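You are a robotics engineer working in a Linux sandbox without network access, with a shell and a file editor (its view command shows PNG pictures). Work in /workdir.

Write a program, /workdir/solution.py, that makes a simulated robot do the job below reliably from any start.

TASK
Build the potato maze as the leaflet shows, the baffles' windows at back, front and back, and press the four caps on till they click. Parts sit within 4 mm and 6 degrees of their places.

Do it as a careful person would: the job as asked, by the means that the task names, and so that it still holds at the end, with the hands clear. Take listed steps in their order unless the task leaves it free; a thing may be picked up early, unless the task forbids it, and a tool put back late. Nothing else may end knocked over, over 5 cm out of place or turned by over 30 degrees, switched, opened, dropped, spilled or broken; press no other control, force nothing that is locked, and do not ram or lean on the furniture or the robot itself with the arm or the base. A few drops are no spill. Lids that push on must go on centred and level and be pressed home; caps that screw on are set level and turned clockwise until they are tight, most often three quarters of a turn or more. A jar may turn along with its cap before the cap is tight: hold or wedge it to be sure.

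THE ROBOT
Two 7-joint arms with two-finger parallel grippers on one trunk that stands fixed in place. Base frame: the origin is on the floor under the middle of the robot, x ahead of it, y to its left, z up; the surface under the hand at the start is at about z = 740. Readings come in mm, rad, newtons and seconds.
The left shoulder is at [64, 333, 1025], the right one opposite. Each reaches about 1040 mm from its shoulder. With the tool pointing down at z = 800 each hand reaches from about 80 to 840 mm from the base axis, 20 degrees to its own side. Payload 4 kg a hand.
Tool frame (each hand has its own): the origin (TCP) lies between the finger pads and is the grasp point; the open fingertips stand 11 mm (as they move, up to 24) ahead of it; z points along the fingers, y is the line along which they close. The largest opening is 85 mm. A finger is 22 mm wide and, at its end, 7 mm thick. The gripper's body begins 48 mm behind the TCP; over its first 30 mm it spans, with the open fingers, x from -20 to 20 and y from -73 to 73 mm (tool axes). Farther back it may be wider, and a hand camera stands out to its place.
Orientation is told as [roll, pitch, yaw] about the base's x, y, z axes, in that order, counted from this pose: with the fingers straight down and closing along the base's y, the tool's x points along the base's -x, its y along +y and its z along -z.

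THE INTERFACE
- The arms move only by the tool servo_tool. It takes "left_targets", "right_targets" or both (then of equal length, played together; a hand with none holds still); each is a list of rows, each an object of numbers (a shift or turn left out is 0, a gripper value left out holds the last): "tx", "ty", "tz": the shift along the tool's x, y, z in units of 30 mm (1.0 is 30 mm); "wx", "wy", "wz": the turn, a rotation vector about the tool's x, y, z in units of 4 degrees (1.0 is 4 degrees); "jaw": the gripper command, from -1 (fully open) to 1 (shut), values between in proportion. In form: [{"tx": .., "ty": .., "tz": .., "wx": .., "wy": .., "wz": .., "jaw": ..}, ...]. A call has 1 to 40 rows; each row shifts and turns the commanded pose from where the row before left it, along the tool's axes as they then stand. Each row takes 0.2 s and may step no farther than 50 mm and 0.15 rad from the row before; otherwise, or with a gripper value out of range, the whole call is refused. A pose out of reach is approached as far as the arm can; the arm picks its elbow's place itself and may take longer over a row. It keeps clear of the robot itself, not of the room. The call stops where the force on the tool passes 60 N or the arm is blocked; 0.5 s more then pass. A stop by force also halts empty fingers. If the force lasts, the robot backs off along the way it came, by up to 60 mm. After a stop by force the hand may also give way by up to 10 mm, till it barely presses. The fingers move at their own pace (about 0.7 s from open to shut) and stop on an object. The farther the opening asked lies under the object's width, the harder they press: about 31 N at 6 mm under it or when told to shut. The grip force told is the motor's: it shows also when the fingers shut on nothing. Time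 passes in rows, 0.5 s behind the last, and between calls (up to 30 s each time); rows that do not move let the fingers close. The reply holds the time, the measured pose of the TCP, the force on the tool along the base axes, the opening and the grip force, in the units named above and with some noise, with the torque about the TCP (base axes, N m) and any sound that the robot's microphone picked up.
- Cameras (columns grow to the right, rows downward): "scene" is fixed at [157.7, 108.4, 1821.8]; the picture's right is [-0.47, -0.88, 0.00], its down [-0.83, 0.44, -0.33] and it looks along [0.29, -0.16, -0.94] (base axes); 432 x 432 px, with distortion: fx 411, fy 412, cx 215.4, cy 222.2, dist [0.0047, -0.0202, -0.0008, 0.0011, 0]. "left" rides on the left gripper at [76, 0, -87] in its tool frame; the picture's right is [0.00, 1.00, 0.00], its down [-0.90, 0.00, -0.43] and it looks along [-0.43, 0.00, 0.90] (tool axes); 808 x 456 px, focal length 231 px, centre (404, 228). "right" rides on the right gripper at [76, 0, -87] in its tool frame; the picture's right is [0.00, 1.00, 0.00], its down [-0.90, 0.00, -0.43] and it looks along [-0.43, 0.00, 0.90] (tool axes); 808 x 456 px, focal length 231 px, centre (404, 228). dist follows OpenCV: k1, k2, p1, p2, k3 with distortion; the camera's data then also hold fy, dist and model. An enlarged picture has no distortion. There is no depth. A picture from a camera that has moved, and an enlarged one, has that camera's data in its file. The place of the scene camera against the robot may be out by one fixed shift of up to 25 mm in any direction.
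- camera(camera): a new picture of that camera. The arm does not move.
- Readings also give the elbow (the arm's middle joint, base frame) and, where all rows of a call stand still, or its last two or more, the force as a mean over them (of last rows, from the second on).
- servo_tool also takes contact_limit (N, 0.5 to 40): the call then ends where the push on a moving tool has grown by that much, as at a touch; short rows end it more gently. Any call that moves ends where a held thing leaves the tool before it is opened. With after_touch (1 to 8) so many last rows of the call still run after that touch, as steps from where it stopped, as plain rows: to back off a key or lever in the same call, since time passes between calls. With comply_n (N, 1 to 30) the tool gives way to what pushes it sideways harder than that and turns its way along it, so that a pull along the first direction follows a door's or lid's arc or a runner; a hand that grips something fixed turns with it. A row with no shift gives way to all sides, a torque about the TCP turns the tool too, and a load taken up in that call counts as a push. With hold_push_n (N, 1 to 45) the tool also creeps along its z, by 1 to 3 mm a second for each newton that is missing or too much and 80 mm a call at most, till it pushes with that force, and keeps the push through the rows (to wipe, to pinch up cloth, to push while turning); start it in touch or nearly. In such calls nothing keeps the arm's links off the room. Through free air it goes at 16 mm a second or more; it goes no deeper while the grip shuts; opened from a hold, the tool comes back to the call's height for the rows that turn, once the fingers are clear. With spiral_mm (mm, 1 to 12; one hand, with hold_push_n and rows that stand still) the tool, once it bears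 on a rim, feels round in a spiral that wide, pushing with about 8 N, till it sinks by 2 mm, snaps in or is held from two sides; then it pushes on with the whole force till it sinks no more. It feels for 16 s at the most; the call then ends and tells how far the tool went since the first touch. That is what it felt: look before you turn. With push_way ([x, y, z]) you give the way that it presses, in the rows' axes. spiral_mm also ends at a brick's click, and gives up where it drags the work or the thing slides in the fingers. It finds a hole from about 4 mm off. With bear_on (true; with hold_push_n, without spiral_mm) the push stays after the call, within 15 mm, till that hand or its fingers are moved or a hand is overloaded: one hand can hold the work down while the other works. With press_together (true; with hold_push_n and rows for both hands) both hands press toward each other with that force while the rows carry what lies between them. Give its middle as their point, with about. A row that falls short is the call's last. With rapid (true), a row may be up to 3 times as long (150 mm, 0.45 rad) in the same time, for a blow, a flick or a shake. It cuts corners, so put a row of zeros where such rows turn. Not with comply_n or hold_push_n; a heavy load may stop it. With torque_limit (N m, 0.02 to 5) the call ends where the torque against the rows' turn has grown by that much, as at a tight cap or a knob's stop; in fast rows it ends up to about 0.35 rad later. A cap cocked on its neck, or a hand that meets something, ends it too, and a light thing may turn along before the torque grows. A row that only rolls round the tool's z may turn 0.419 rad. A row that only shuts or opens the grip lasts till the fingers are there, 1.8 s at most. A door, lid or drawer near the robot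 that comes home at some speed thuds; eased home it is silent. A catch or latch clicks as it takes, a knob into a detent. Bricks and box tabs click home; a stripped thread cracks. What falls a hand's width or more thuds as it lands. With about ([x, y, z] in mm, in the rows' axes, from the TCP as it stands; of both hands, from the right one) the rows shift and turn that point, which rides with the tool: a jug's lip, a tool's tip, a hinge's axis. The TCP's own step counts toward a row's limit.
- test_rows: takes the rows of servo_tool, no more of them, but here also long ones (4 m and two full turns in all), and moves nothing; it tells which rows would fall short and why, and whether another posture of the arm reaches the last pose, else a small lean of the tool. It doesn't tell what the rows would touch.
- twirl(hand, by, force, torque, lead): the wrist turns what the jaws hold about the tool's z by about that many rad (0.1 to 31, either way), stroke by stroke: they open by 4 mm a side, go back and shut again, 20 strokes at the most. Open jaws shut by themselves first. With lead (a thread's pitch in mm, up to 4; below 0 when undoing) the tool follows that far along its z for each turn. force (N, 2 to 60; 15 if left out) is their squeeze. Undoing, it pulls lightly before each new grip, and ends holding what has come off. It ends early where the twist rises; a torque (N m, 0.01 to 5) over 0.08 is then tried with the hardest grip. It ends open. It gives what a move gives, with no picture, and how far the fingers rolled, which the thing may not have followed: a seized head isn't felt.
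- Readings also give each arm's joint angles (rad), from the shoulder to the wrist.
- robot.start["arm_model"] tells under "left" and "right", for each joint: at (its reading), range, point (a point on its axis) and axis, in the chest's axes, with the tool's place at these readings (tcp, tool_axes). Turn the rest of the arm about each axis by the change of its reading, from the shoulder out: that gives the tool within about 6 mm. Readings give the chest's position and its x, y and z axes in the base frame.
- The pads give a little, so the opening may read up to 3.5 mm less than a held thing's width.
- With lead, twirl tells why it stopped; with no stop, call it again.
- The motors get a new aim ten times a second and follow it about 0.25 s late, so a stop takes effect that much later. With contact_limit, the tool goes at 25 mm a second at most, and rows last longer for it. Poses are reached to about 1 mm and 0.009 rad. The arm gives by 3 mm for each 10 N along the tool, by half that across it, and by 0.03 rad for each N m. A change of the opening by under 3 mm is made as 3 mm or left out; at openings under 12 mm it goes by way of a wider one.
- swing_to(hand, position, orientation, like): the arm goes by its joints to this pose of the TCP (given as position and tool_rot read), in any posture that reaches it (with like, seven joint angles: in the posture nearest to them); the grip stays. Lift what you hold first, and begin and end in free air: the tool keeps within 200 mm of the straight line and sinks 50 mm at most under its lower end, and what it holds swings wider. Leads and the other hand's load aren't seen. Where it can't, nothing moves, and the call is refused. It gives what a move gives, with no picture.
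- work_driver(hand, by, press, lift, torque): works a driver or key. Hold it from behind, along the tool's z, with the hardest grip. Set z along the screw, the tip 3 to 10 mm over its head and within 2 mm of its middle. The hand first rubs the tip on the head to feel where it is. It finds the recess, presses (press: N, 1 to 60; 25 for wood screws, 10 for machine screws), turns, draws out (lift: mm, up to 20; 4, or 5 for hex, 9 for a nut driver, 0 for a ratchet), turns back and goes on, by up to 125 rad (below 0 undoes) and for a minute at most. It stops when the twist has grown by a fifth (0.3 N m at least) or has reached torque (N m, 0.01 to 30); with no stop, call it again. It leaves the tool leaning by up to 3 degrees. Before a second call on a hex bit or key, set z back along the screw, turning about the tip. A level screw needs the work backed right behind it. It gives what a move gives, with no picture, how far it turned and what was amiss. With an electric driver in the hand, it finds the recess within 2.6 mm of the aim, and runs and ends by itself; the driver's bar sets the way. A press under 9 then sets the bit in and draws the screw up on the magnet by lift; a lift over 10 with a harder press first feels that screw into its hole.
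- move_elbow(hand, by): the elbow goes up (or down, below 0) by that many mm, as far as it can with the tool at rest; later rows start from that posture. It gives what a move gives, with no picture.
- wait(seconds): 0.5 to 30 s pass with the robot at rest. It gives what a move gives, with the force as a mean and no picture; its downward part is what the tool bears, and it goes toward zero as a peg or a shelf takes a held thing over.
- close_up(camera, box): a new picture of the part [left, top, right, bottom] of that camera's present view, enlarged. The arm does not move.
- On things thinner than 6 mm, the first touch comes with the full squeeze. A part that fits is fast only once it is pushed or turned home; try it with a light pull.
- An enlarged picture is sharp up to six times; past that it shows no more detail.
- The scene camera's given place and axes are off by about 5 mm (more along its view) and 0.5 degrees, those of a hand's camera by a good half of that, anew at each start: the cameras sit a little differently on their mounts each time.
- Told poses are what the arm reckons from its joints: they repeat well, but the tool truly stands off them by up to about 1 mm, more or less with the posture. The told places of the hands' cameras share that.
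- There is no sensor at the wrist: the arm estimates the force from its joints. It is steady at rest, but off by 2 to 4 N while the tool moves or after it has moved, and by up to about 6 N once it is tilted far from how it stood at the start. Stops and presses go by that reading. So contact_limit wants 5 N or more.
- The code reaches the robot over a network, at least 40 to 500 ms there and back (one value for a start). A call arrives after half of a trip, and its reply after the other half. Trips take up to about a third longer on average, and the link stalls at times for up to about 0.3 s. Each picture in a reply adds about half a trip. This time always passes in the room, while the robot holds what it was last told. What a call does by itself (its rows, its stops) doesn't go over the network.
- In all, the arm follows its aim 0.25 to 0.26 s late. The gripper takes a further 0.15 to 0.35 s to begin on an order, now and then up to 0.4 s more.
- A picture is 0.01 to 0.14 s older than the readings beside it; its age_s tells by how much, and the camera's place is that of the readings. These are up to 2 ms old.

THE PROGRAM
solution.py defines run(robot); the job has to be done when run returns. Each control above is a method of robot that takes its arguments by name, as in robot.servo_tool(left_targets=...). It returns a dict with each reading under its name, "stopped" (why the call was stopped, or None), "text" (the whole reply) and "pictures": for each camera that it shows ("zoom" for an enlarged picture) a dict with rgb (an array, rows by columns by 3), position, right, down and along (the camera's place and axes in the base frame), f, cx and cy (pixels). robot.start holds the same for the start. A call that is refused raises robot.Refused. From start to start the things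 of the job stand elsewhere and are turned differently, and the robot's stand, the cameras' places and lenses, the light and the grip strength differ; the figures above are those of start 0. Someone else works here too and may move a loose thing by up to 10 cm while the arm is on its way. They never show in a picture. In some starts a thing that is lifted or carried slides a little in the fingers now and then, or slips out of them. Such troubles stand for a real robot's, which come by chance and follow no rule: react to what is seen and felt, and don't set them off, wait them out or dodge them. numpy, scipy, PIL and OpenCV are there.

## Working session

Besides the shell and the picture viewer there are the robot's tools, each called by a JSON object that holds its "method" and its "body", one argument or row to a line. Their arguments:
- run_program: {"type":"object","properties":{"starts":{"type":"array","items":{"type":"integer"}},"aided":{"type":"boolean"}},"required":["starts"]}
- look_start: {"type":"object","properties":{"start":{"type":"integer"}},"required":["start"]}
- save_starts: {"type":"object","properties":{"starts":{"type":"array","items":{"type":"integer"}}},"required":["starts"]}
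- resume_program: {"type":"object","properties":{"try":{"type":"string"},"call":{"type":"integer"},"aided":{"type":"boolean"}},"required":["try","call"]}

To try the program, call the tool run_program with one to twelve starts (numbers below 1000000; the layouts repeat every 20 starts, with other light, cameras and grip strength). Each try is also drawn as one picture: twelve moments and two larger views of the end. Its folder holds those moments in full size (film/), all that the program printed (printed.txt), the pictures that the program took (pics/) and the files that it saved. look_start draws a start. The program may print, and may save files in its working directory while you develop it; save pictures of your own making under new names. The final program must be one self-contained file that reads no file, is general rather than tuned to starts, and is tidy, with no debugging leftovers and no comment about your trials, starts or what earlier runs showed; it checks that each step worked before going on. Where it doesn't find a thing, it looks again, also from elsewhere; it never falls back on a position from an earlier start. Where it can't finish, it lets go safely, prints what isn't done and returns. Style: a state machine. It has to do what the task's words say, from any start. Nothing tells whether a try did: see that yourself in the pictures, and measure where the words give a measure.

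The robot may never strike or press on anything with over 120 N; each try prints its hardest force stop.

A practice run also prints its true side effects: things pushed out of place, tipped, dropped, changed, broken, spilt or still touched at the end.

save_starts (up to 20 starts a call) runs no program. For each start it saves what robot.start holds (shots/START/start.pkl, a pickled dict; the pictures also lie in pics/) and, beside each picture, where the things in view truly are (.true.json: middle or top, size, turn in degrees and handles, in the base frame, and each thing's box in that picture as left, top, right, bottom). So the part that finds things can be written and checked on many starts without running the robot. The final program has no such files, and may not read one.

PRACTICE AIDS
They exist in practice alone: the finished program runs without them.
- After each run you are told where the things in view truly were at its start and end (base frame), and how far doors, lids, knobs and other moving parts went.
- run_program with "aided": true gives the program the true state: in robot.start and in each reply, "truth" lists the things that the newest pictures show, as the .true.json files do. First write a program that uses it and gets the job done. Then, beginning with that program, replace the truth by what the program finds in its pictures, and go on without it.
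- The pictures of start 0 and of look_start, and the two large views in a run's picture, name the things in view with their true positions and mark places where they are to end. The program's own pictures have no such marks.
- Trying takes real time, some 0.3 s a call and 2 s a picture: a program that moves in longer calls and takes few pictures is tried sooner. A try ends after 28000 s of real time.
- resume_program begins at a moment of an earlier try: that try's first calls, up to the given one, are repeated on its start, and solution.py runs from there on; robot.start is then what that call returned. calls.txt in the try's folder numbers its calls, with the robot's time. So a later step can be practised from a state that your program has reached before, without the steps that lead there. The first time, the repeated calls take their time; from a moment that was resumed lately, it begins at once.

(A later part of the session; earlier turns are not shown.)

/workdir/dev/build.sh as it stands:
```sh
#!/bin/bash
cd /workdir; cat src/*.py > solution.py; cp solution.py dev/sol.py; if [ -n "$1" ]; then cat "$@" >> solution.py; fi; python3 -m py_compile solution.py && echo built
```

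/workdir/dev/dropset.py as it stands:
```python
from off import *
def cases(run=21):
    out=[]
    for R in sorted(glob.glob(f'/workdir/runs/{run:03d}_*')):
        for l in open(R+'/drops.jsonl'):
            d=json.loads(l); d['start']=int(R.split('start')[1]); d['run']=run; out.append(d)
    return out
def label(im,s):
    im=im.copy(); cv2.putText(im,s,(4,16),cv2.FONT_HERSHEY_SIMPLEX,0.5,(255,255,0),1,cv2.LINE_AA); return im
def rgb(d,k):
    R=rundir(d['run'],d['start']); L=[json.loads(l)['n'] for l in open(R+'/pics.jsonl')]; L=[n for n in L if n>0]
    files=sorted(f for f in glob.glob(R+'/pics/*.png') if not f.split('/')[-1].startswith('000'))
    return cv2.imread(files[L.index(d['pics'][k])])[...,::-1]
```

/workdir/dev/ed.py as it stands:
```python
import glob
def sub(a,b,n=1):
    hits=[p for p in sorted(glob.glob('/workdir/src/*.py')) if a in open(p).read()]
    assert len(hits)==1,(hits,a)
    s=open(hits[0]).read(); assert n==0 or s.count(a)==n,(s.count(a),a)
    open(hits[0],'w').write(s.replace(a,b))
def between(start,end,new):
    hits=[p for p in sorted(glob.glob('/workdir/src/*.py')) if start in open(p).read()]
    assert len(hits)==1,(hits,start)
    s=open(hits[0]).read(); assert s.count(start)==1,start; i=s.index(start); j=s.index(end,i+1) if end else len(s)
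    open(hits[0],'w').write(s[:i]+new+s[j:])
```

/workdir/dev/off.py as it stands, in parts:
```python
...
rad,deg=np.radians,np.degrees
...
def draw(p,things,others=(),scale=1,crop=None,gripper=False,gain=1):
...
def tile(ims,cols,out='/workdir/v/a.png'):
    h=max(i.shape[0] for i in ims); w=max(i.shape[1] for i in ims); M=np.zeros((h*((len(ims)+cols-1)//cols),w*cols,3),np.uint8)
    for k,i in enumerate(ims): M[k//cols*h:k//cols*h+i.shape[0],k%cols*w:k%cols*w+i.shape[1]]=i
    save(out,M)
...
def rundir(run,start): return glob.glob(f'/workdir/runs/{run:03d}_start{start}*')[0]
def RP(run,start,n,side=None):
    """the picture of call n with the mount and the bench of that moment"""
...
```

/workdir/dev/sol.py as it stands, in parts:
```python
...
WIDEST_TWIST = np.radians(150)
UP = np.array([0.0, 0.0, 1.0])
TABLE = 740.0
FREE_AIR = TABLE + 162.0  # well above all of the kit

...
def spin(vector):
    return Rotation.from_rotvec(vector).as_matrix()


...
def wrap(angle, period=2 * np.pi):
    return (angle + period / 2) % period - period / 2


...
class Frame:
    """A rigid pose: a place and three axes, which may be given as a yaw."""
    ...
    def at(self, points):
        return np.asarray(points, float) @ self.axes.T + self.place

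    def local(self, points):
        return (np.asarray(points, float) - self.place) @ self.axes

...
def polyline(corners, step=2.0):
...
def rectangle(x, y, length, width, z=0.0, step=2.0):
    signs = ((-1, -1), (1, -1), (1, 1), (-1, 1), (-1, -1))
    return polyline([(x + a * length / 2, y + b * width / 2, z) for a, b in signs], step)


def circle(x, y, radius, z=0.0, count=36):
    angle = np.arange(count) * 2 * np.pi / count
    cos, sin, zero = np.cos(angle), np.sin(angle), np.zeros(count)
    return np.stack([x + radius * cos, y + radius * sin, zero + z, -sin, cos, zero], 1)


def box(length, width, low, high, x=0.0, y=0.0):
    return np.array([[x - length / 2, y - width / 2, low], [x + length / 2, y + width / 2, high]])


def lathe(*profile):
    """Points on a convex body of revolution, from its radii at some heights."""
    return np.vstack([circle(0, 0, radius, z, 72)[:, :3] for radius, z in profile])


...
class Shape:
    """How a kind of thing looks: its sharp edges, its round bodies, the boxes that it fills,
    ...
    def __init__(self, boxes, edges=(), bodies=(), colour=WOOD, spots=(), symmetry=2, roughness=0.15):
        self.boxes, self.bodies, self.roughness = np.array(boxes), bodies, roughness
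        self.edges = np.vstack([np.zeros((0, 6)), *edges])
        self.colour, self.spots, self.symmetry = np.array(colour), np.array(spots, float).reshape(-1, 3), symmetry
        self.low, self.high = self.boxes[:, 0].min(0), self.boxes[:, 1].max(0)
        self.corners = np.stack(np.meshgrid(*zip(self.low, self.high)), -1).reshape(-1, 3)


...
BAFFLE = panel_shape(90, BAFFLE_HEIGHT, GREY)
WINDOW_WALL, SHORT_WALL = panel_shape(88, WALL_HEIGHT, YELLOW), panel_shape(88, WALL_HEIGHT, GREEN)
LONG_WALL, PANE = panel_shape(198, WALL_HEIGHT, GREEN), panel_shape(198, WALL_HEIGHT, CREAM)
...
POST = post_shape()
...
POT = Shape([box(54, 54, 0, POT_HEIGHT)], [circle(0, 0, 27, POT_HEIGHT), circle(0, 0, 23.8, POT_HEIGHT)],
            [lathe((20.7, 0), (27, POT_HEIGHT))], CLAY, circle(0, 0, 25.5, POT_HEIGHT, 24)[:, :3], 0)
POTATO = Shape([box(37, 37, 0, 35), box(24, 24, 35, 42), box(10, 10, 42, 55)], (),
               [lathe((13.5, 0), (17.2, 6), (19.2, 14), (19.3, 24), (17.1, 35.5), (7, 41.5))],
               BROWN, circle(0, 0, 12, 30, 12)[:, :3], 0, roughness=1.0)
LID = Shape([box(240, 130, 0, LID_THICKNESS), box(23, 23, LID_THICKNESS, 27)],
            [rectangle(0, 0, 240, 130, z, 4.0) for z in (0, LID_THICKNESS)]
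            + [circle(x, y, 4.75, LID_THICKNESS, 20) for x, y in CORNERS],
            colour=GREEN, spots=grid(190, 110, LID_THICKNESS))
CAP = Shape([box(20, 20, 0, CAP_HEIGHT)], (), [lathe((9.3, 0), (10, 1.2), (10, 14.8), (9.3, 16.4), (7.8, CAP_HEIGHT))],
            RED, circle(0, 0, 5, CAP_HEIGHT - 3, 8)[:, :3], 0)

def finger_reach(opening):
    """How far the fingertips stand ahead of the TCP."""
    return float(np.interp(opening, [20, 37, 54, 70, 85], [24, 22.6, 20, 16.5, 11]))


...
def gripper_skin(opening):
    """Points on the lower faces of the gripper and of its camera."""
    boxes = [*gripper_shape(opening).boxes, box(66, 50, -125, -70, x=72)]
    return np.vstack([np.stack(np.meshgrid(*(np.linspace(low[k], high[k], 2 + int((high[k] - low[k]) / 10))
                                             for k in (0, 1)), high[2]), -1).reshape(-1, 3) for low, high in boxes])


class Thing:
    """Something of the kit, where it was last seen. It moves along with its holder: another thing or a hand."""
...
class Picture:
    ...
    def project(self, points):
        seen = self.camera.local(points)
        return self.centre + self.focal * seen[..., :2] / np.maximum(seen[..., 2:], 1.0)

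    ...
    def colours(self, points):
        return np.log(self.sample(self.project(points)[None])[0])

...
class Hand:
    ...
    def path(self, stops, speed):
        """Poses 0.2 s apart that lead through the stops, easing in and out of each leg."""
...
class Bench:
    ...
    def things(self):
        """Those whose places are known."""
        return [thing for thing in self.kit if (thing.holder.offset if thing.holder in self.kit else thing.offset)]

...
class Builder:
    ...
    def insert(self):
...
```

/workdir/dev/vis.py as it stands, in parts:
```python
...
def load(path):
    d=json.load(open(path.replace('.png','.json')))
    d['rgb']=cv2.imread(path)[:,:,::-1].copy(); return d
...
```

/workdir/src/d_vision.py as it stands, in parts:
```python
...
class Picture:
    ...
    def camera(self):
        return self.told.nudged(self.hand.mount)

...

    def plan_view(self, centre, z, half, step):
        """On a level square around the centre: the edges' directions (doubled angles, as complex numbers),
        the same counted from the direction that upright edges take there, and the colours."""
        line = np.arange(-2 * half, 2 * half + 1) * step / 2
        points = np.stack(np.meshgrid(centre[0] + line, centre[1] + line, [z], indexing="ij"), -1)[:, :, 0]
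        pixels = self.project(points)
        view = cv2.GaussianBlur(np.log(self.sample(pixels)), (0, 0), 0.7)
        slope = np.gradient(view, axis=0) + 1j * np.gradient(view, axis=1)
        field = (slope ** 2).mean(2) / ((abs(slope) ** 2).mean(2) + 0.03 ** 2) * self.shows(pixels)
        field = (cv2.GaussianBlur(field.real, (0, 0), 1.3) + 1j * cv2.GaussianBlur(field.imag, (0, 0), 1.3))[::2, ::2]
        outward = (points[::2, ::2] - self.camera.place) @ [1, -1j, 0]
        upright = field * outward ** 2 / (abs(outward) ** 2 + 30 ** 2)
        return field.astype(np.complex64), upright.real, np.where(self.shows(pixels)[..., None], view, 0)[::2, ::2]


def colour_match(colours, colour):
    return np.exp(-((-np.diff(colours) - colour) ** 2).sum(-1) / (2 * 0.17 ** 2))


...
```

View /workdir/v/a.png

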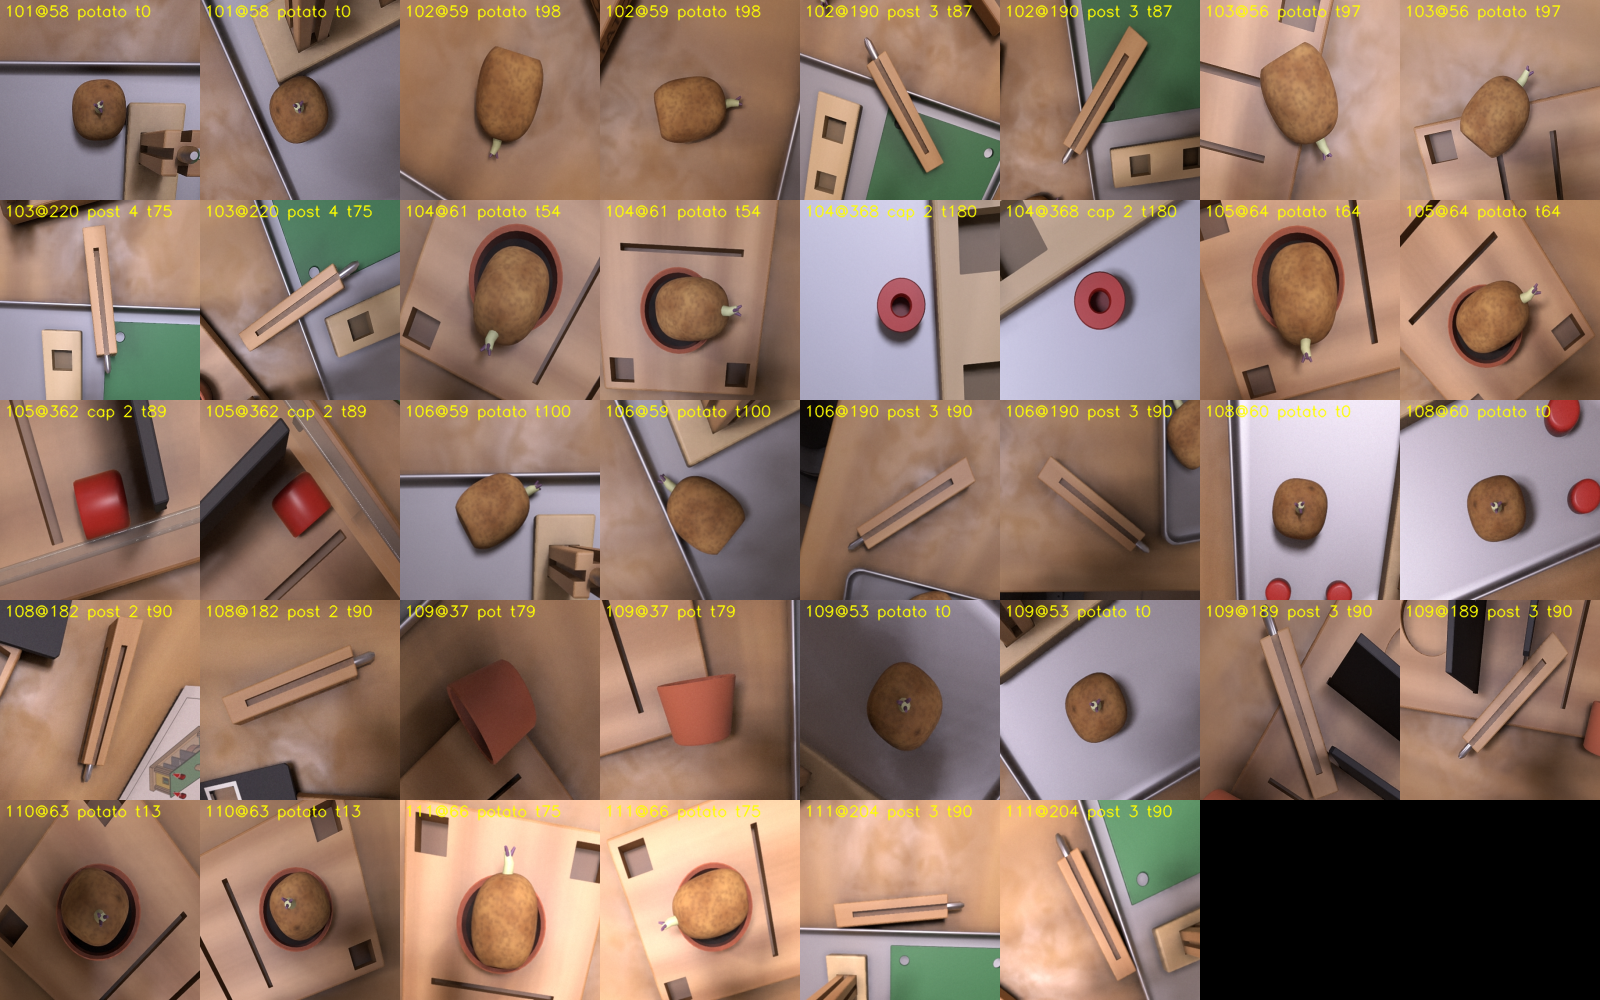

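```bash
cd /workdir && cp -r src old/src_020 && cd dev && python3 - <<'E'
from dropset import *
import collections
acc=collections.defaultdict(list)
for d in cases():
    t=d['truth']
    if not t or len(d['pics'])<3 or t['tilt']<30: continue
    p,b=RP(21,d['start'],d['pics'][2]); c=np.array(t['centre'])
    r=6 if d['name'][:3] in('cap','pos') else 12 if d['name'][:3]=='pot' else 28
    pts=c+circle(0,0,r,0,12)[:,:3]; col=np.median(p.colours(pts),0)
    acc[d['name'].rstrip(' 1234')].append(np.r_[-np.diff(col),col.mean()-np.median(np.log(p.light))])
for k,v in acc.items(): print(k,*[np.round(x,2) for x in v])
# potato profile
E
python3 - <<'E'
import sys; sys.path.insert(0,'/workdir/dev')
from dropset import *
C={(d['start'],d['pics'][0]):d for d in cases()}
ims=[]
for key,z in (((102,59),757),((107,245),744),((107,102),744),((104,368),761)):
    d=C[key]; p,b=RP(21,d['start'],d['pics'][2]); t=d['truth']; F=Frame([*t['centre'][:2],z],rad(t['yaw']))
    h=40 if z>750 else 60; g=(np.arange(480)-239.5)*h/240
    pts=F.at(np.stack(np.meshgrid(g,-g,[0]),-1)[:,:,0]); px=(p.project(pts)-0.5).astype(np.float32)
    im=cv2.remap(np.ascontiguousarray(p.rgb),px[...,0],px[...,1],cv2.INTER_CUBIC)
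    for k in range(-h,h+1,10):
        u=int(round(240+k*240/h)); im[::6,min(u,479)]=255; im[min(u,479),::6]=255
    ims.append(im)
tile(ims,2)
E
```

```text
baffle [ 0.08 -0.09 -0.76] [ 0.04 -0.12 -0.79] [ 0.07 -0.11 -0.72] [ 0.05 -0.09 -0.77] [ 0.06 -0.07 -0.7 ] [ 0.25  0.14 -0.32] [ 0.06 -0.08 -0.47]
long wall [-0.37  0.32 -0.32] [-0.3  0.2 -0.1] [-0.4   0.29 -0.21]
clear pane [0.11 0.01 0.05] [0.11 0.02 0.05] [ 0.17  0.06 -0.03] [ 0.01 -0.1  -0.58] [0.15 0.02 0.02] [0.19 0.09 0.14]
potato [ 0.36  0.42 -0.2 ] [ 0.32  0.32 -0.28] [ 0.31  0.33 -0.25] [ 0.36  0.4  -0.21] [ 0.36  0.34 -0.3 ] [ 0.36  0.4  -0.25]
post [0.28 0.26 0.11] [0.2  0.14 0.25] [0.24 0.16 0.26] [ 0.27  0.22 -0.  ] [0.21 0.13 0.24] [0.26 0.2  0.09]
cap [ 0.65 -0.1  -0.44] [ 1.19  0.09 -0.6 ]
window wall [ 0.27  0.24 -0.03] [ 0.27  0.94 -0.18] [0.24 0.75 0.1 ] [ 0.23  0.65 -0.12]
pot [ 0.58  0.19 -0.23]
short wall [-0.4   0.24 -0.19]
```

View /workdir/v/a.png

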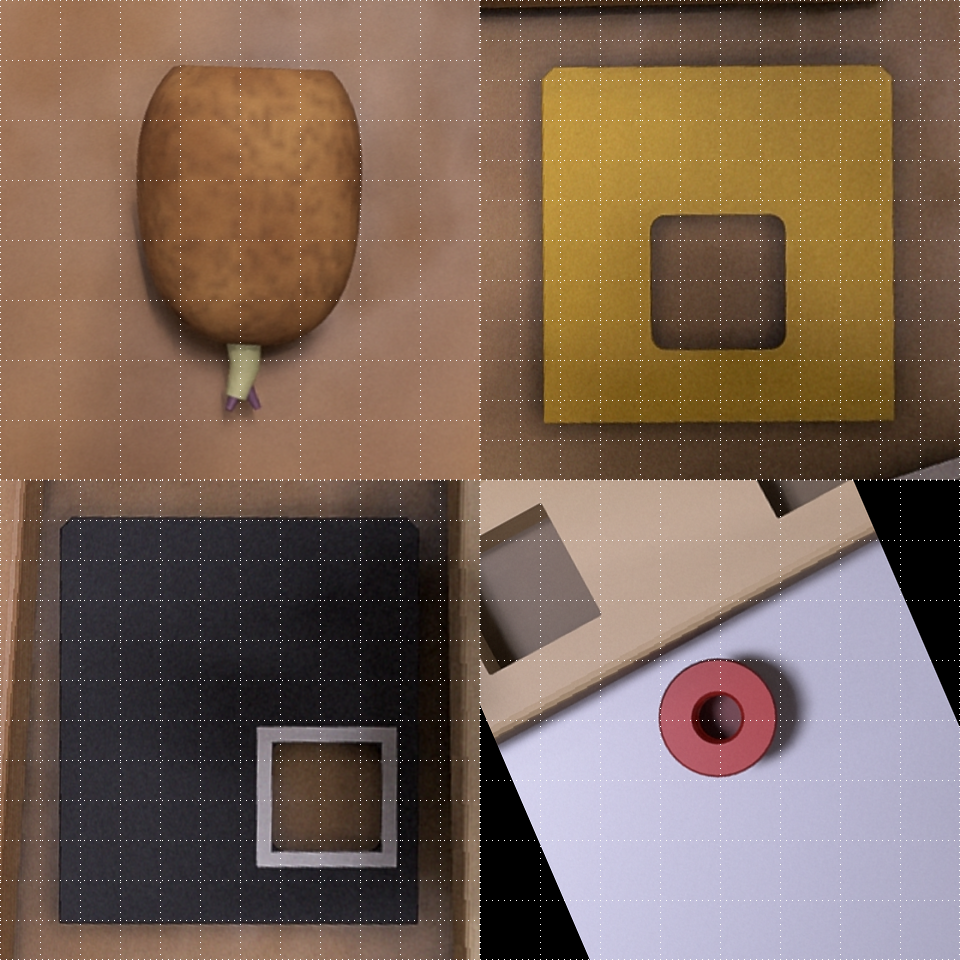

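```bash
cd /workdir && cat > dev/e1.py <<'E'
from ed import *
sub('''        self.corners = np.stack(np.meshgrid(*zip(self.low, self.high)), -1).reshape(-1, 3)
''','''        self.corners, self.middle = lattice(self.low, self.high), (self.low + self.high) / 2

    def marked(self, edges=(), bodies=(), colour=None):
        return Shape(self.boxes, [self.edges, *edges], [*self.bodies, *bodies], colour or self.colour, self.spots,
                     self.symmetry, self.roughness)
''')
sub('''def lathe(*profile):''','''def lattice(low, high, step=np.inf):
    """Points that fill a box, its corners among them."""
    lines = [np.linspace(a, b, 1 + (b > a) + int((b - a) / step)) for a, b in zip(low, high)]
    return np.stack(np.meshgrid(*lines), -1).reshape(-1, 3)


def lathe(*profile):''')
sub('''    return np.vstack([np.stack(np.meshgrid(*(np.linspace(low[k], high[k], 2 + int((high[k] - low[k]) / 10))
                                             for k in (0, 1)), high[2]), -1).reshape(-1, 3) for low, high in boxes])''',
'''    return np.vstack([lattice([*low[:2], high[2]], high, 10.0) for low, high in boxes])''')
sub('''[box(37, 37, 0, 35), box(24, 24, 35, 42), box(10, 10, 42, 55)], (),
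               [lathe((13.5, 0), (17.2, 6), (19.2, 14), (19.3, 24), (17.1, 35.5), (7, 41.5))],''',
'''[box(37, 37, 0, 35), box(24, 24, 35, 44), box(10, 10, 44, 55)], (),
               [lathe((13.5, 0), (17.2, 6), (19.2, 14), (19.2, 24), (17.6, 33), (14.8, 39), (10.5, 43), (3, 46))],''')
sub('''def finger_reach(opening):''','''def panel_marks(shape, *windows):
    """The cut corners of the foot and the windows, each a middle and a side, on both faces."""
    end, marks = shape.high[0], []
    for y in (-2, 2):
        marks += [polyline([(side * (end - 1.9), y, 0.6), (side * (end - 0.6), y, 1.9)], 0.3) for side in (-1, 1)]
        marks += [rectangle(x, z, side, side, y, 3.0)[:, [0, 2, 1, 3, 5, 4]] for x, z, side in windows]
    return marks


# The parts with the marks that tell which way up they lie.
MARKED = {BAFFLE: BAFFLE.marked(panel_marks(BAFFLE, (21.8, 70, 34.6), (21.8, 70, 27.5))),
          WINDOW_WALL: WINDOW_WALL.marked(panel_marks(WINDOW_WALL, (0, 54, 34))),
          SHORT_WALL: SHORT_WALL.marked(panel_marks(SHORT_WALL)), LONG_WALL: LONG_WALL.marked(panel_marks(LONG_WALL)),
          PANE: PANE.marked(panel_marks(PANE), colour=(0.13, 0.03)), POST: POST, POT: POT,
          LID: LID.marked(bodies=[lathe((11.4, 16), (11.4, 25), (9.5, 27))]),
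          POTATO: POTATO.marked(bodies=[lathe((2.8, 46), (2.2, 55))]),
          CAP: CAP.marked([circle(0, 0, 4.25), circle(0, 0, 9.7)])}


def finger_reach(opening):''')
sub('''    def plan_view(self, centre, z, half, step):''','''    def edge_distances(self):
        """For eight directions across an edge, how far (px) each pixel lies from such an edge."""
        slopes = [cv2.Sobel(np.log(self.light), cv2.CV_32F, *order) for order in ((1, 0), (0, 1))]
        edges = cv2.Canny(*(np.int16(1000 * slope) for slope in slopes), 100, 180, L2gradient=True) > 0
        across = np.angle(((slopes[0] + 1j * slopes[1]) ** 2).sum(2))
        return np.array([cv2.distanceTransform(np.uint8(~edges | (abs(wrap(across - k * np.pi / 4)) > 0.65)), cv2.DIST_L2, 3)
                         for k in range(8)])

    def uncovered(self, things):
        """The pixels that show neither the gripper nor any of the things."""
        free = np.ones(self.light.shape[:2], np.uint8)
        for thing in (self.gripper, *things):
            for low, high in thing.shape.boxes:
                pixels = self.project(thing.pose.at(lattice(low - 3, high + 3)))
                cv2.fillConvexPoly(free, cv2.convexHull(np.int32(np.clip(pixels, -1e4, 1e4))), 0)
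        return np.pad(free[1:-1, 1:-1], 1)

    def plan_view(self, centre, z, half, step):''')
s=open('/workdir/src/d_vision.py').read()
s+='''

def hunt(shape, pictures, centre, radius, lookalikes, count=8):
    """The poses within the radius, in any attitude, where the shape best matches the pictures.
    Random ones climb towards the edges, which are sharpened while the poorer poses drop out."""
    random, size = np.random.default_rng(0), np.linalg.norm(shape.high - shape.middle)
    edges = shape.edges[random.permutation(len(shape.edges))[:48]] - np.r_[shape.middle, 0, 0, 0]
    bodies = [body[::6] - shape.middle for body in shape.bodies]
    low, high = shape.boxes[np.argmax(np.prod(shape.boxes[:, 1] - shape.boxes[:, 0], axis=1))]
    core = 0.7 * (lattice(low, high, (high - low).max() / 3) - (low + high) / 2) + (low + high) / 2 - shape.middle
    around = np.arange(16) * np.pi / 8
    maps = [(picture, picture.edge_distances(), picture.uncovered(lookalikes), colour_match(np.log(picture.light), shape.colour))
            for picture in pictures]

    def likeness(places, axes, blur):
        on_edges, coloured = np.zeros((2, 2, len(places)))
        for picture, distances, free, match in maps:
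            def project(points):
                return picture.project(points @ axes.transpose(0, 2, 1) + places[:, None])

            def cells(pixels):
                return tuple(np.clip(pixels[..., 1 - k], 0, free.shape[k] - 1).astype(int) for k in (0, 1))

            pixels = project(edges[:, :3])
            across = np.angle((project(edges[:, :3] + edges[:, 3:]) - pixels) @ [1j, -1])
            for body in map(project, bodies):
                outermost = np.argmax(body @ [np.cos(around), np.sin(around)], axis=1)
                pixels = np.hstack([pixels, np.take_along_axis(body, outermost[..., None], 1)])
                across = np.hstack([across, np.tile(around, (len(places), 1))])
            rim, inside = cells(pixels), cells(project(core))
            gaps = distances[(np.round(across * 8 / np.pi).astype(int) % 8, *rim)] * picture.camera.local(places)[:, 2:]
            on_edges += np.mean([free[rim] / (1 + (gaps / picture.focal / blur) ** 2), free[rim]], axis=2)
            coloured += np.mean([free[inside] * match[inside], free[inside]], axis=2)
        return on_edges[0] / (on_edges[1] + 0.4) * (0.15 + coloured[0] / (coloured[1] + 0.4))

    def lowest(axes):
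        return (np.vstack([edges[:, :3], *bodies]) @ axes[:, 2].T).min(0)

    def scatter(number):
        tilts = random.normal(size=(number, 3)) * random.choice([0.0, 0.2, 0.5], (number, 1), p=[0.4, 0.45, 0.15])
        axes = spin(np.outer(random.uniform(0, 2 * np.pi, number), UP)) @ spin(tilts) @ random.choice(QUARTER_TURNS, number)
        levels = TABLE + random.choice([0, 0, 0, 5, 23, 23, 45, 110], number) - lowest(axes)
        return np.c_[centre[:2] + random.uniform(-radius, radius, (number, 2)), levels], axes

    def settle(places, axes, blur, keep):
        score = likeness(places, axes, blur)
        best = np.argsort(-score)[:keep]
        return places[best], axes[best], score[best]

    blur = min(7.0, size / 4)
    places, axes, _ = map(np.concatenate, zip(*(settle(*scatter(5000), blur, 50) for _ in range(int(radius ** 2 / 1500) + 1))))
    for keep in (1200, 500, 200, 100):
        places, axes, score = settle(places, axes, blur, keep)
        for _ in range(25):
            steps = random.normal(size=(2, len(places), 3)) * random.uniform(0, blur, (len(places), 1))
            new_places, new_axes = places + steps[0], axes @ spin(steps[1] / np.maximum(size / 2.5, size - (shape.high - shape.middle)))
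            new_places[:, 2] = np.maximum(new_places[:, 2], TABLE - lowest(new_axes))
            new_score = likeness(new_places, new_axes, blur)
            better = new_score > score
            places[better], axes[better], score[better] = new_places[better], new_axes[better], new_score[better]
        blur = max(1.5, 0.6 * blur)
    found = []
    for k in np.argsort(-score):
        pose = Frame(places[k] - axes[k] @ shape.middle, axes[k])
        if len(found) < count and all(np.linalg.norm(pose.at(shape.middle) - other.at(shape.middle)) > 8 for _, other in found):
            found.append((score[k], pose))
    return found
'''
open('/workdir/src/d_vision.py','w').write(s)
sub('''UP = np.array([0.0, 0.0, 1.0])
''','''UP = np.array([0.0, 0.0, 1.0])
QUARTER_TURNS = Rotation.create_group("O").as_matrix().round()
''')
E
cd dev && python3 e1.py && ./build.sh && cat > t_hunt.py <<'E'
from dropset import *
import pickle
from multiprocessing import Pool
def setup(d):
    P=[RP(d['run'],d['start'],n) for n in d['pics']]; b=P[0][1]
    L={json.loads(l)['n']:json.loads(l) for l in open(rundir(d['run'],d['start'])+'/pics.jsonl')}
    names=[t[0] for t in L[d['pics'][0]]['things']]; part=[t for t in b.kit if t.name==d['name']][0]
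    b.kit=[t for t in b.kit if t.name in names]
    return [p for p,_ in P],b,part
def one(d):
    P,b,part=setup(d); t0=time.time(); shape=MARKED[part.shape]
    like=[t for t in b.things if np.array_equal(t.shape.colour,part.shape.colour) and t.shape in MARKED]
    r=hunt(shape,P[:2],np.array(d['where']),230,like)
    e=[np.linalg.norm(p.at(shape.middle)-d['truth']['centre']) for s,p in r]
    k=int(np.argmin(e))
    return d,r,f"{d['start']}@{d['pics'][0]} {d['name']:12s} t{d['truth']['tilt']:3d} {time.time()-t0:.0f}s best#{k} err {e[k]:.0f} sc {r[k][0]:.2f} tilt {deg(np.arccos(r[k][1].axes[2,2])):.0f} | "+' '.join(f'{s:.2f}/{x:.0f}' for (s,p),x in list(zip(r,e))[:4])
if __name__=='__main__':
    C=[d for d in cases() if d['truth'] and len(d['pics'])>2 and (d['truth']['tilt']>7 or d['mode']=='carry')]
    if len(sys.argv)>1: C=[d for d in C if any(a in d['name'] or a==f"{d['start']}@{d['pics'][0]}" for a in sys.argv[1:])]
    out={}
    with Pool(2) as pool:
        for d,r,s in pool.imap(one,sorted(C,key=lambda d:d['name'])): print(s,flush=True); out[d['start'],d['pics'][0]]=r
    pickle.dump(out,open('/workdir/v/hunt.pkl','wb'))
E
OMP_NUM_THREADS=1 OPENBLAS_NUM_THREADS=1 python3 t_hunt.py
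```

```text
built
100@77 baffle 1     t 90 5s best#3 err 1 sc 0.56 tilt 78 | 0.63/232 0.59/233 0.57/211 0.56/1
103@77 baffle 1     t 77 5s best#5 err 268 sc 0.54 tilt 34 | 0.58/290 0.57/288 0.57/301 0.56/275
106@105 baffle 2     t 69 4s best#6 err 185 sc 0.52 tilt 135 | 0.56/205 0.55/343 0.53/203 0.53/202
107@102 baffle 2     t 90 4s best#2 err 211 sc 0.55 tilt 138 | 0.56/245 0.55/219 0.55/211 0.55/222
108@110 baffle 2     t104 4s best#6 err 317 sc 0.56 tilt 81 | 0.61/323 0.60/321 0.60/332 0.59/322
109@99 baffle 2     t 70 4s best#1 err 10 sc 0.61 tilt 176 | 0.62/165 0.61/10 0.60/21 0.60/157
100@151 baffle 3     t 23 6s best#5 err 132 sc 0.61 tilt 144 | 0.63/167 0.63/158 0.61/143 0.61/142
109@119 baffle 3     t 90 5s best#2 err 124 sc 0.54 tilt 84 | 0.61/140 0.55/198 0.54/124 0.54/190
106@331 cap 1        t  0 10s best#0 err 2 sc 0.50 tilt 77 | 0.50/2 0.47/14 0.44/28 0.41/39
108@345 cap 1        t  0 10s best#0 err 3 sc 0.13 tilt 164 | 0.13/3 0.13/17 0.13/19 0.11/27
109@358 cap 1        t  0 11s best#0 err 2 sc 0.32 tilt 72 | 0.32/2 0.31/19 0.30/27 0.30/10
104@368 cap 2        t180 11s best#4 err 127 sc 0.24 tilt 75 | 0.31/150 0.28/137 0.28/145 0.24/133
105@362 cap 2        t 89 10s best#6 err 5 sc 0.32 tilt 73 | 0.43/117 0.42/113 0.42/110 0.36/108
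100@336 clear pane   t 72 4s best#0 err 2 sc 0.54 tilt 104 | 0.54/2 0.50/96 0.48/132 0.48/162
101@337 clear pane   t106 5s best#0 err 2 sc 0.59 tilt 101 | 0.59/2 0.50/281 0.50/121 0.48/101
102@288 clear pane   t 46 4s best#7 err 60 sc 0.40 tilt 99 | 0.45/231 0.44/211 0.43/212 0.41/78
103@309 clear pane   t 74 4s best#0 err 187 sc 0.48 tilt 87 | 0.48/187 0.48/200 0.48/297 0.44/196
104@311 clear pane   t  8 4s best#3 err 135 sc 0.47 tilt 94 | 0.51/242 0.48/144 0.48/254 0.47/135
106@290 clear pane   t 90 4s best#3 err 6 sc 0.49 tilt 89 | 0.50/221 0.49/239 0.49/265 0.49/6
109@316 clear pane   t 90 4s best#4 err 124 sc 0.48 tilt 67 | 0.50/197 0.49/202 0.49/168 0.48/182
110@308 clear pane   t  0 5s best#3 err 42 sc 0.53 tilt 19 | 0.56/122 0.53/63 0.53/65 0.53/42
111@307 clear pane   t 16 4s best#0 err 84 sc 0.41 tilt 91 | 0.41/84 0.40/105 0.39/86 0.39/111
101@358 lid          t 12 7s best#0 err 3 sc 0.53 tilt 12 | 0.53/3 0.42/14 0.40/16 0.36/6
107@327 lid          t 18 6s best#0 err 3 sc 0.56 tilt 16 | 0.56/3 0.41/16 0.38/30 0.37/21
108@324 lid          t  7 8s best#0 err 3 sc 0.51 tilt 6 | 0.51/3 0.43/8 0.39/22 0.36/13
109@337 lid          t 12 8s best#0 err 2 sc 0.49 tilt 14 | 0.49/2 0.43/17 0.39/6 0.35/26
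111@328 lid          t  3 8s best#0 err 2 sc 0.49 tilt 1 | 0.49/2 0.39/9 0.37/26 0.37/18
100@316 long wall    t107 5s best#0 err 2 sc 0.52 tilt 105 | 0.52/2 0.45/10 0.44/19 0.44/22
105@282 long wall    t 90 5s best#0 err 7 sc 0.49 tilt 85 | 0.49/7 0.44/21 0.42/30 0.40/38
109@296 long wall    t 74 4s best#0 err 2 sc 0.50 tilt 104 | 0.50/2 0.48/11 0.44/27 0.43/14
108@182 post 2       t 90 7s best#5 err 234 sc 0.43 tilt 124 | 0.45/248 0.45/235 0.44/241 0.44/338
102@190 post 3       t 87 8s best#0 err 3 sc 0.41 tilt 88 | 0.41/3 0.40/191 0.40/185 0.40/236
106@190 post 3       t 90 6s best#5 err 193 sc 0.39 tilt 39 | 0.41/246 0.41/218 0.40/218 0.40/211
109@189 post 3       t 90 6s best#0 err 10 sc 0.44 tilt 81 | 0.44/10 0.42/131 0.41/27 0.41/37
111@204 post 3       t 90 7s best#4 err 229 sc 0.38 tilt 164 | 0.43/316 0.41/322 0.41/325 0.39/340
103@220 post 4       t 75 6s best#6 err 152 sc 0.36 tilt 130 | 0.40/238 0.38/264 0.38/267 0.37/282
107@222 post 4       t  0 7s best#2 err 5 sc 0.43 tilt 6 | 0.44/53 0.43/24 0.43/5 0.43/22
109@37 pot          t 79 10s best#3 err 3 sc 0.46 tilt 74 | 0.48/18 0.46/12 0.46/14 0.46/3
101@58 potato       t  0 11s best#0 err 4 sc 0.60 tilt 2 | 0.60/4 0.54/19 0.52/6 0.43/37
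102@59 potato       t 98 10s best#0 err 2 sc 0.46 tilt 97 | 0.46/2 0.46/108 0.45/12 0.44/43
103@56 potato       t 97 13s best#1 err 4 sc 0.51 tilt 89 | 0.52/8 0.51/4 0.49/41 0.49/12
104@61 potato       t 54 11s best#0 err 3 sc 0.55 tilt 53 | 0.55/3 0.53/13 0.50/25 0.50/10
105@64 potato       t 64 11s best#0 err 8 sc 0.52 tilt 70 | 0.52/8 0.51/12 0.49/22 0.46/23
106@59 potato       t100 11s best#0 err 2 sc 0.44 tilt 105 | 0.44/2 0.42/15 0.42/28 0.40/40
110@63 potato       t 13 10s best#0 err 2 sc 0.58 tilt 12 | 0.58/2 0.55/13 0.55/31 0.54/21
111@66 potato       t 75 10s best#0 err 3 sc 0.53 tilt 70 | 0.53/3 0.50/17 0.49/7 0.46/17
101@298 short wall   t 27 5s best#0 err 5 sc 0.60 tilt 88 | 0.60/5 0.52/13 0.49/7 0.47/56
107@264 short wall   t 12 5s best#7 err 12 sc 0.42 tilt 11 | 0.48/20 0.47/18 0.47/16 0.46/14
111@265 short wall   t 77 5s best#0 err 1 sc 0.54 tilt 103 | 0.54/1 0.49/14 0.49/9 0.44/23
105@243 window wall  t 90 5s best#3 err 4 sc 0.44 tilt 176 | 0.45/13 0.45/23 0.44/24 0.44/4
106@233 window wall  t 73 5s best#1 err 5 sc 0.25 tilt 77 | 0.26/6 0.25/5 0.22/14 0.20/83
107@245 window wall  t 90 4s best#0 err 11 sc 0.32 tilt 93 | 0.32/11 0.31/45 0.31/54 0.30/59
108@246 window wall  t 90 4s best#0 err 1 sc 0.27 tilt 88 | 0.27/1 0.26/9 0.25/42 0.24/49
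```

```bash
cd /workdir/dev && python3 - <<'E'
from t_hunt import *
C={(d['start'],d['pics'][0]):d for d in cases()}; H=pickle.load(open('/workdir/v/hunt.pkl','rb'))
ims=[]
for key in ((107,102),(106,190),(109,316)):
    d=C[key]; P,b,part=setup(d); sh=MARKED[part.shape]
    for p in P[:1]:
        T=[Thing('x',sh,pose) for s,pose in H[key][:3]]
        im=draw(p,T); u=p.project(np.array(d['truth']['centre'])); cv2.circle(im,tuple(int(x) for x in u),6,(255,0,255),2)
        e=p.edge_distances().min(0)==0
        ims+=[im,np.uint8(np.dstack([e*255,e*255,100*p.uncovered([])]))]
tile(ims,2)
E
```

```text
(no output)
```

View /workdir/v/a.png

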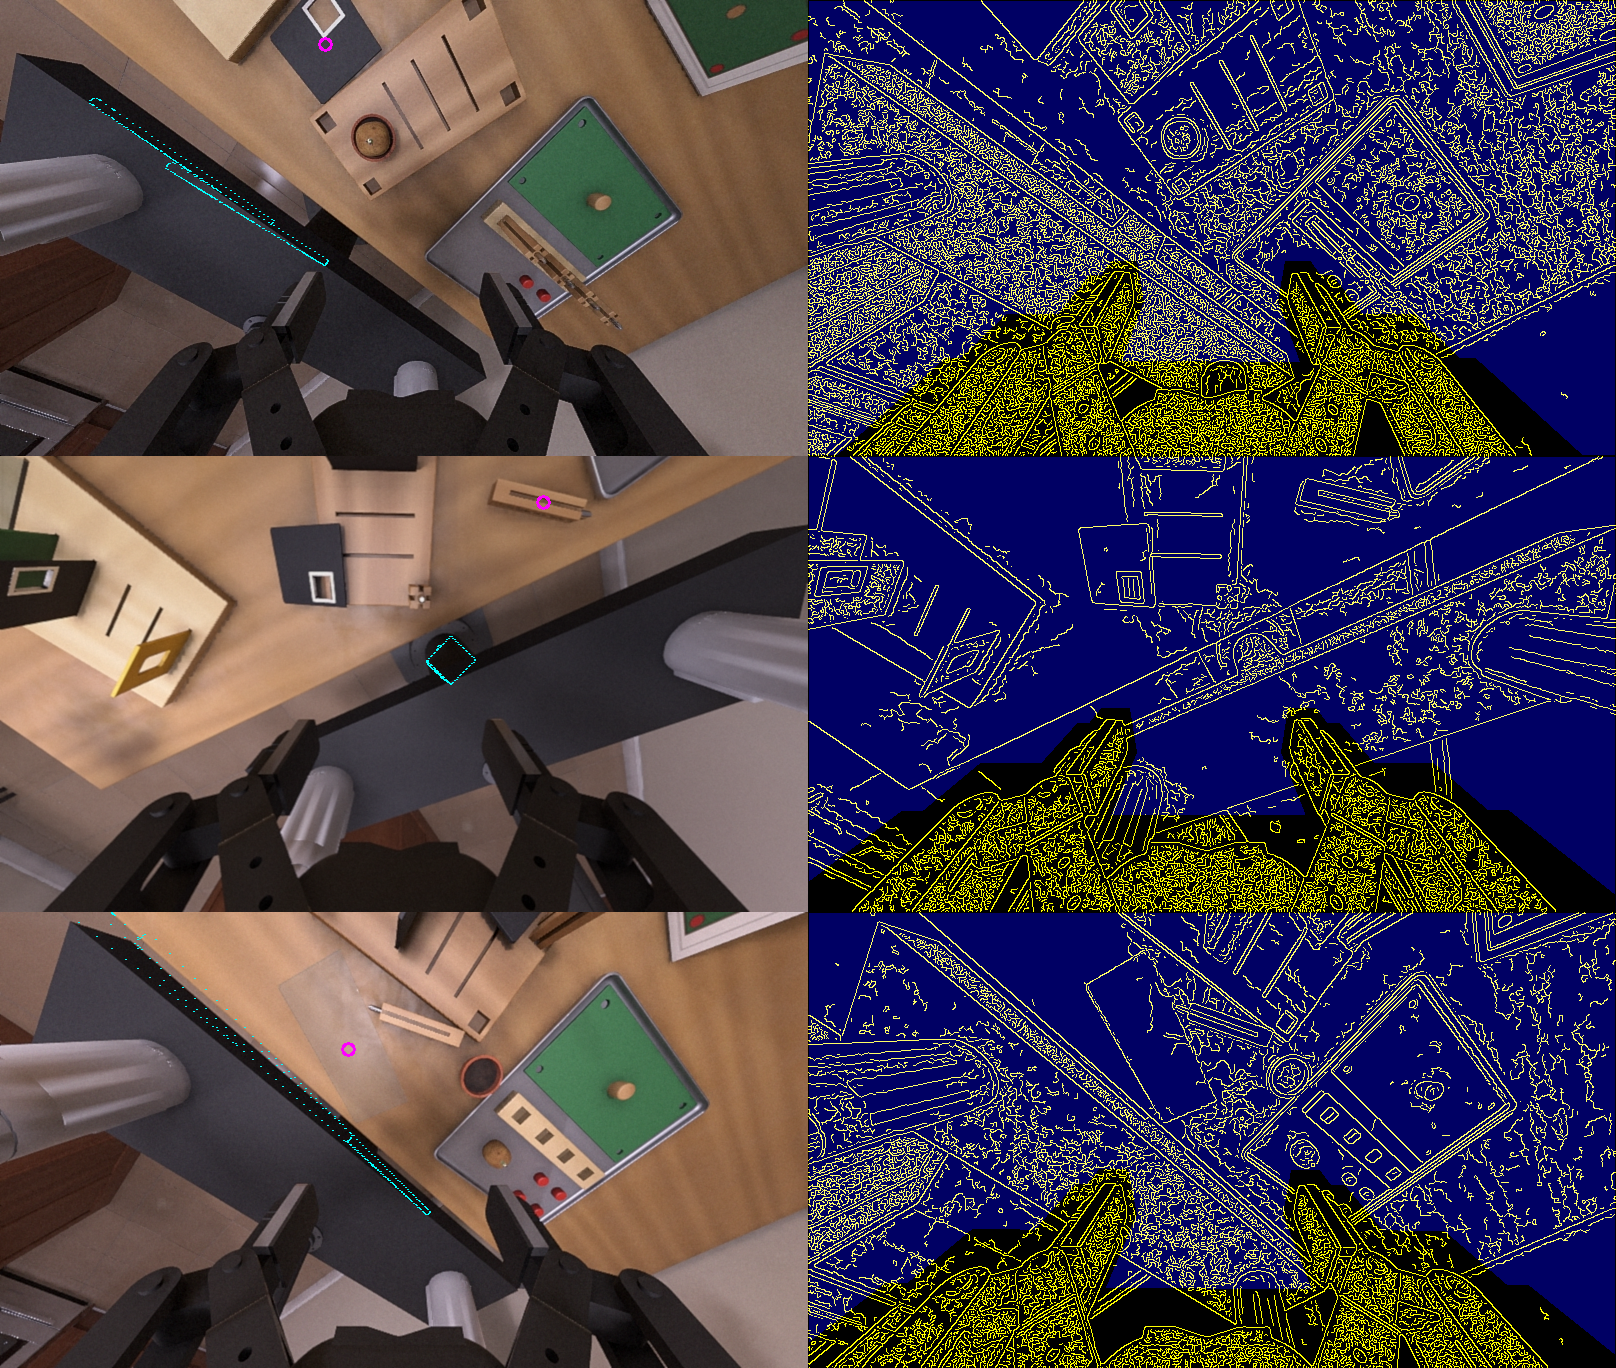

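```bash
cd /workdir && cat > dev/e2.py <<'E'
from ed import *
between("        slopes = [cv2.Sobel(np.log(self.light)","    def uncovered",'''        view = cv2.GaussianBlur(np.sqrt(self.light), (0, 0), 0.7)
        field = ((np.gradient(view, axis=1) + 1j * np.gradient(view, axis=0)) ** 2).sum(2)
        field = cv2.GaussianBlur(field.real, (0, 0), 1.2) + 1j * cv2.GaussianBlur(field.imag, (0, 0), 1.2)
        slope = 100 * np.sqrt(field / np.quantile(abs(field), 0.35))
        edges = cv2.Canny(np.int16(slope.real), np.int16(slope.imag), 200, 330, L2gradient=True) > 0
        gaps = [~edges | (abs(wrap(np.angle(field) - k * np.pi / 4)) > 0.6) for k in range(8)]
        return np.array([cv2.distanceTransform(np.uint8(gap), cv2.DIST_L2, 3) for gap in gaps])

''')
sub('''            pixels = project(edges[:, :3])
            across = np.angle((project(edges[:, :3] + edges[:, 3:]) - pixels) @ [1j, -1])
''','''            pixels = project(edges[:, :3])
            across = np.angle((project(edges[:, :3] + edges[:, 3:]) - pixels) @ [1j, -1])
''')
sub('''            on_edges += np.mean([free[rim] / (1 + (gaps / picture.focal / blur) ** 2), free[rim]], axis=2)
''','''            on_edges += np.mean([free[rim] / (1 + (gaps / picture.focal / blur) ** 2), free[rim]], axis=2)
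            variety += abs(np.exp(2j * across).mean(1)) / len(maps)
''')
sub("on_edges, coloured = np.zeros((2, 2, len(places)))","(on_edges, coloured), variety = np.zeros((2, 2, len(places))), 0.0")
sub("return on_edges[0] / (on_edges[1] + 0.4) * (0.15 + coloured[0] / (coloured[1] + 0.4))","return on_edges[0] / (on_edges[1] + 0.4) * (0.15 + coloured[0] / (coloured[1] + 0.4)) * (1 - 0.5 * variety ** 4)")
E
cd dev && python3 e2.py && ./build.sh && python3 - <<'E'
from t_hunt import *
C={(d['start'],d['pics'][0]):d for d in cases()}; H=pickle.load(open('/workdir/v/hunt.pkl','rb'))
ims=[]
for key in ((107,102),(106,190),(109,316),(103,309)):
    d=C[key]; P,b,part=setup(d); sh=MARKED[part.shape]
    for p in P[:1]:
        e=p.edge_distances().min(0)==0
        ims+=[np.uint8(np.dstack([e*255,e*255,100*p.uncovered([])]))]
tile(ims,2)
E
OMP_NUM_THREADS=1 OPENBLAS_NUM_THREADS=1 python3 t_hunt.py baffle pane post cap wall | cut -c1-120
```

```text
built
100@77 baffle 1     t 90 5s best#1 err 3 sc 0.46 tilt 98 | 0.50/11 0.46/3 0.40/31 0.40/19
103@77 baffle 1     t 77 6s best#7 err 266 sc 0.26 tilt 88 | 0.29/277 0.28/282 0.27/288 0.27/290
106@105 baffle 2     t 69 5s best#6 err 2 sc 0.35 tilt 97 | 0.50/9 0.41/30 0.37/43 0.37/18
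107@102 baffle 2     t 90 5s best#0 err 14 sc 0.41 tilt 89 | 0.41/14 0.37/43 0.36/35 0.35/23
108@110 baffle 2     t104 5s best#3 err 5 sc 0.29 tilt 101 | 0.31/14 0.30/268 0.30/270 0.29/5
109@99 baffle 2     t 70 5s best#2 err 20 sc 0.34 tilt 174 | 0.44/188 0.35/181 0.34/20 0.34/32
100@151 baffle 3     t 23 5s best#3 err 24 sc 0.35 tilt 8 | 0.47/87 0.44/78 0.41/93 0.35/24
109@119 baffle 3     t 90 5s best#0 err 7 sc 0.42 tilt 91 | 0.42/7 0.38/17 0.37/178 0.36/194
106@331 cap 1        t  0 11s best#0 err 2 sc 0.40 tilt 76 | 0.40/2 0.37/24 0.36/7 0.33/17
108@345 cap 1        t  0 11s best#0 err 3 sc 0.11 tilt 161 | 0.11/3 0.10/16 0.10/12 0.10/7
109@358 cap 1        t  0 11s best#1 err 3 sc 0.26 tilt 88 | 0.27/18 0.26/3 0.26/8 0.26/26
104@368 cap 2        t180 11s best#3 err 131 sc 0.21 tilt 104 | 0.24/147 0.24/140 0.22/135 0.21/131
105@362 cap 2        t 89 12s best#6 err 10 sc 0.30 tilt 94 | 0.35/111 0.35/117 0.34/113 0.33/24
100@336 clear pane   t 72 6s best#0 err 4 sc 0.42 tilt 105 | 0.42/4 0.41/83 0.41/113 0.41/165
101@337 clear pane   t106 6s best#0 err 8 sc 0.47 tilt 85 | 0.47/8 0.44/10 0.41/17 0.41/120
102@288 clear pane   t 46 6s best#3 err 65 sc 0.38 tilt 98 | 0.40/170 0.39/79 0.38/179 0.38/65
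103@309 clear pane   t 74 6s best#6 err 289 sc 0.37 tilt 87 | 0.44/313 0.39/314 0.38/341 0.38/340
104@311 clear pane   t  8 5s best#1 err 117 sc 0.39 tilt 77 | 0.40/211 0.39/117 0.38/222 0.37/196
106@290 clear pane   t 90 6s best#7 err 5 sc 0.42 tilt 83 | 0.48/198 0.47/5 0.45/49 0.43/242
109@316 clear pane   t 90 5s best#1 err 8 sc 0.37 tilt 90 | 0.39/185 0.37/8 0.35/19 0.34/220
110@308 clear pane   t  0 5s best#3 err 144 sc 0.44 tilt 15 | 0.46/199 0.45/172 0.45/171 0.44/144
111@307 clear pane   t 16 5s best#5 err 76 sc 0.34 tilt 87 | 0.38/264 0.36/98 0.36/92 0.35/176
100@316 long wall    t107 5s best#0 err 3 sc 0.54 tilt 105 | 0.54/3 0.44/10 0.42/19 0.38/18
105@282 long wall    t 90 5s best#0 err 3 sc 0.47 tilt 91 | 0.47/3 0.42/15 0.42/29 0.40/45
109@296 long wall    t 74 5s best#0 err 2 sc 0.49 tilt 76 | 0.49/2 0.44/10 0.39/20 0.38/16
108@182 post 2       t 90 8s best#3 err 4 sc 0.34 tilt 95 | 0.38/198 0.35/10 0.34/275 0.34/4
102@190 post 3       t 87 7s best#5 err 9 sc 0.34 tilt 92 | 0.39/17 0.36/11 0.35/124 0.35/184
106@190 post 3       t 90 8s best#1 err 4 sc 0.35 tilt 90 | 0.36/23 0.35/4 0.34/24 0.34/16
109@189 post 3       t 90 8s best#0 err 6 sc 0.37 tilt 95 | 0.37/6 0.37/16 0.35/7 0.34/12
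111@204 post 3       t 90 9s best#0 err 188 sc 0.34 tilt 79 | 0.34/188 0.32/228 0.31/254 0.31/254
103@220 post 4       t 75 10s best#5 err 11 sc 0.33 tilt 87 | 0.36/19 0.35/266 0.34/190 0.34/267
107@222 post 4       t  0 8s best#1 err 9 sc 0.36 tilt 9 | 0.39/46 0.36/9 0.36/24 0.36/92
101@298 short wall   t 27 5s best#0 err 2 sc 0.48 tilt 90 | 0.48/2 0.47/10 0.44/28 0.42/36
107@264 short wall   t 12 5s best#0 err 1 sc 0.35 tilt 100 | 0.35/1 0.35/9 0.31/11 0.30/17
111@265 short wall   t 77 5s best#0 err 4 sc 0.54 tilt 77 | 0.54/4 0.46/16 0.38/27 0.38/35
105@243 window wall  t 90 5s best#3 err 6 sc 0.28 tilt 170 | 0.31/14 0.29/24 0.29/31 0.28/6
106@233 window wall  t 73 5s best#0 err 1 sc 0.22 tilt 98 | 0.22/1 0.21/7 0.20/11 0.19/10
107@245 window wall  t 90 6s best#0 err 3 sc 0.35 tilt 92 | 0.35/3 0.31/20 0.27/33 0.26/35
108@246 window wall  t 90 5s best#2 err 1 sc 0.24 tilt 90 | 0.25/14 0.24/13 0.24/1 0.22/41
```

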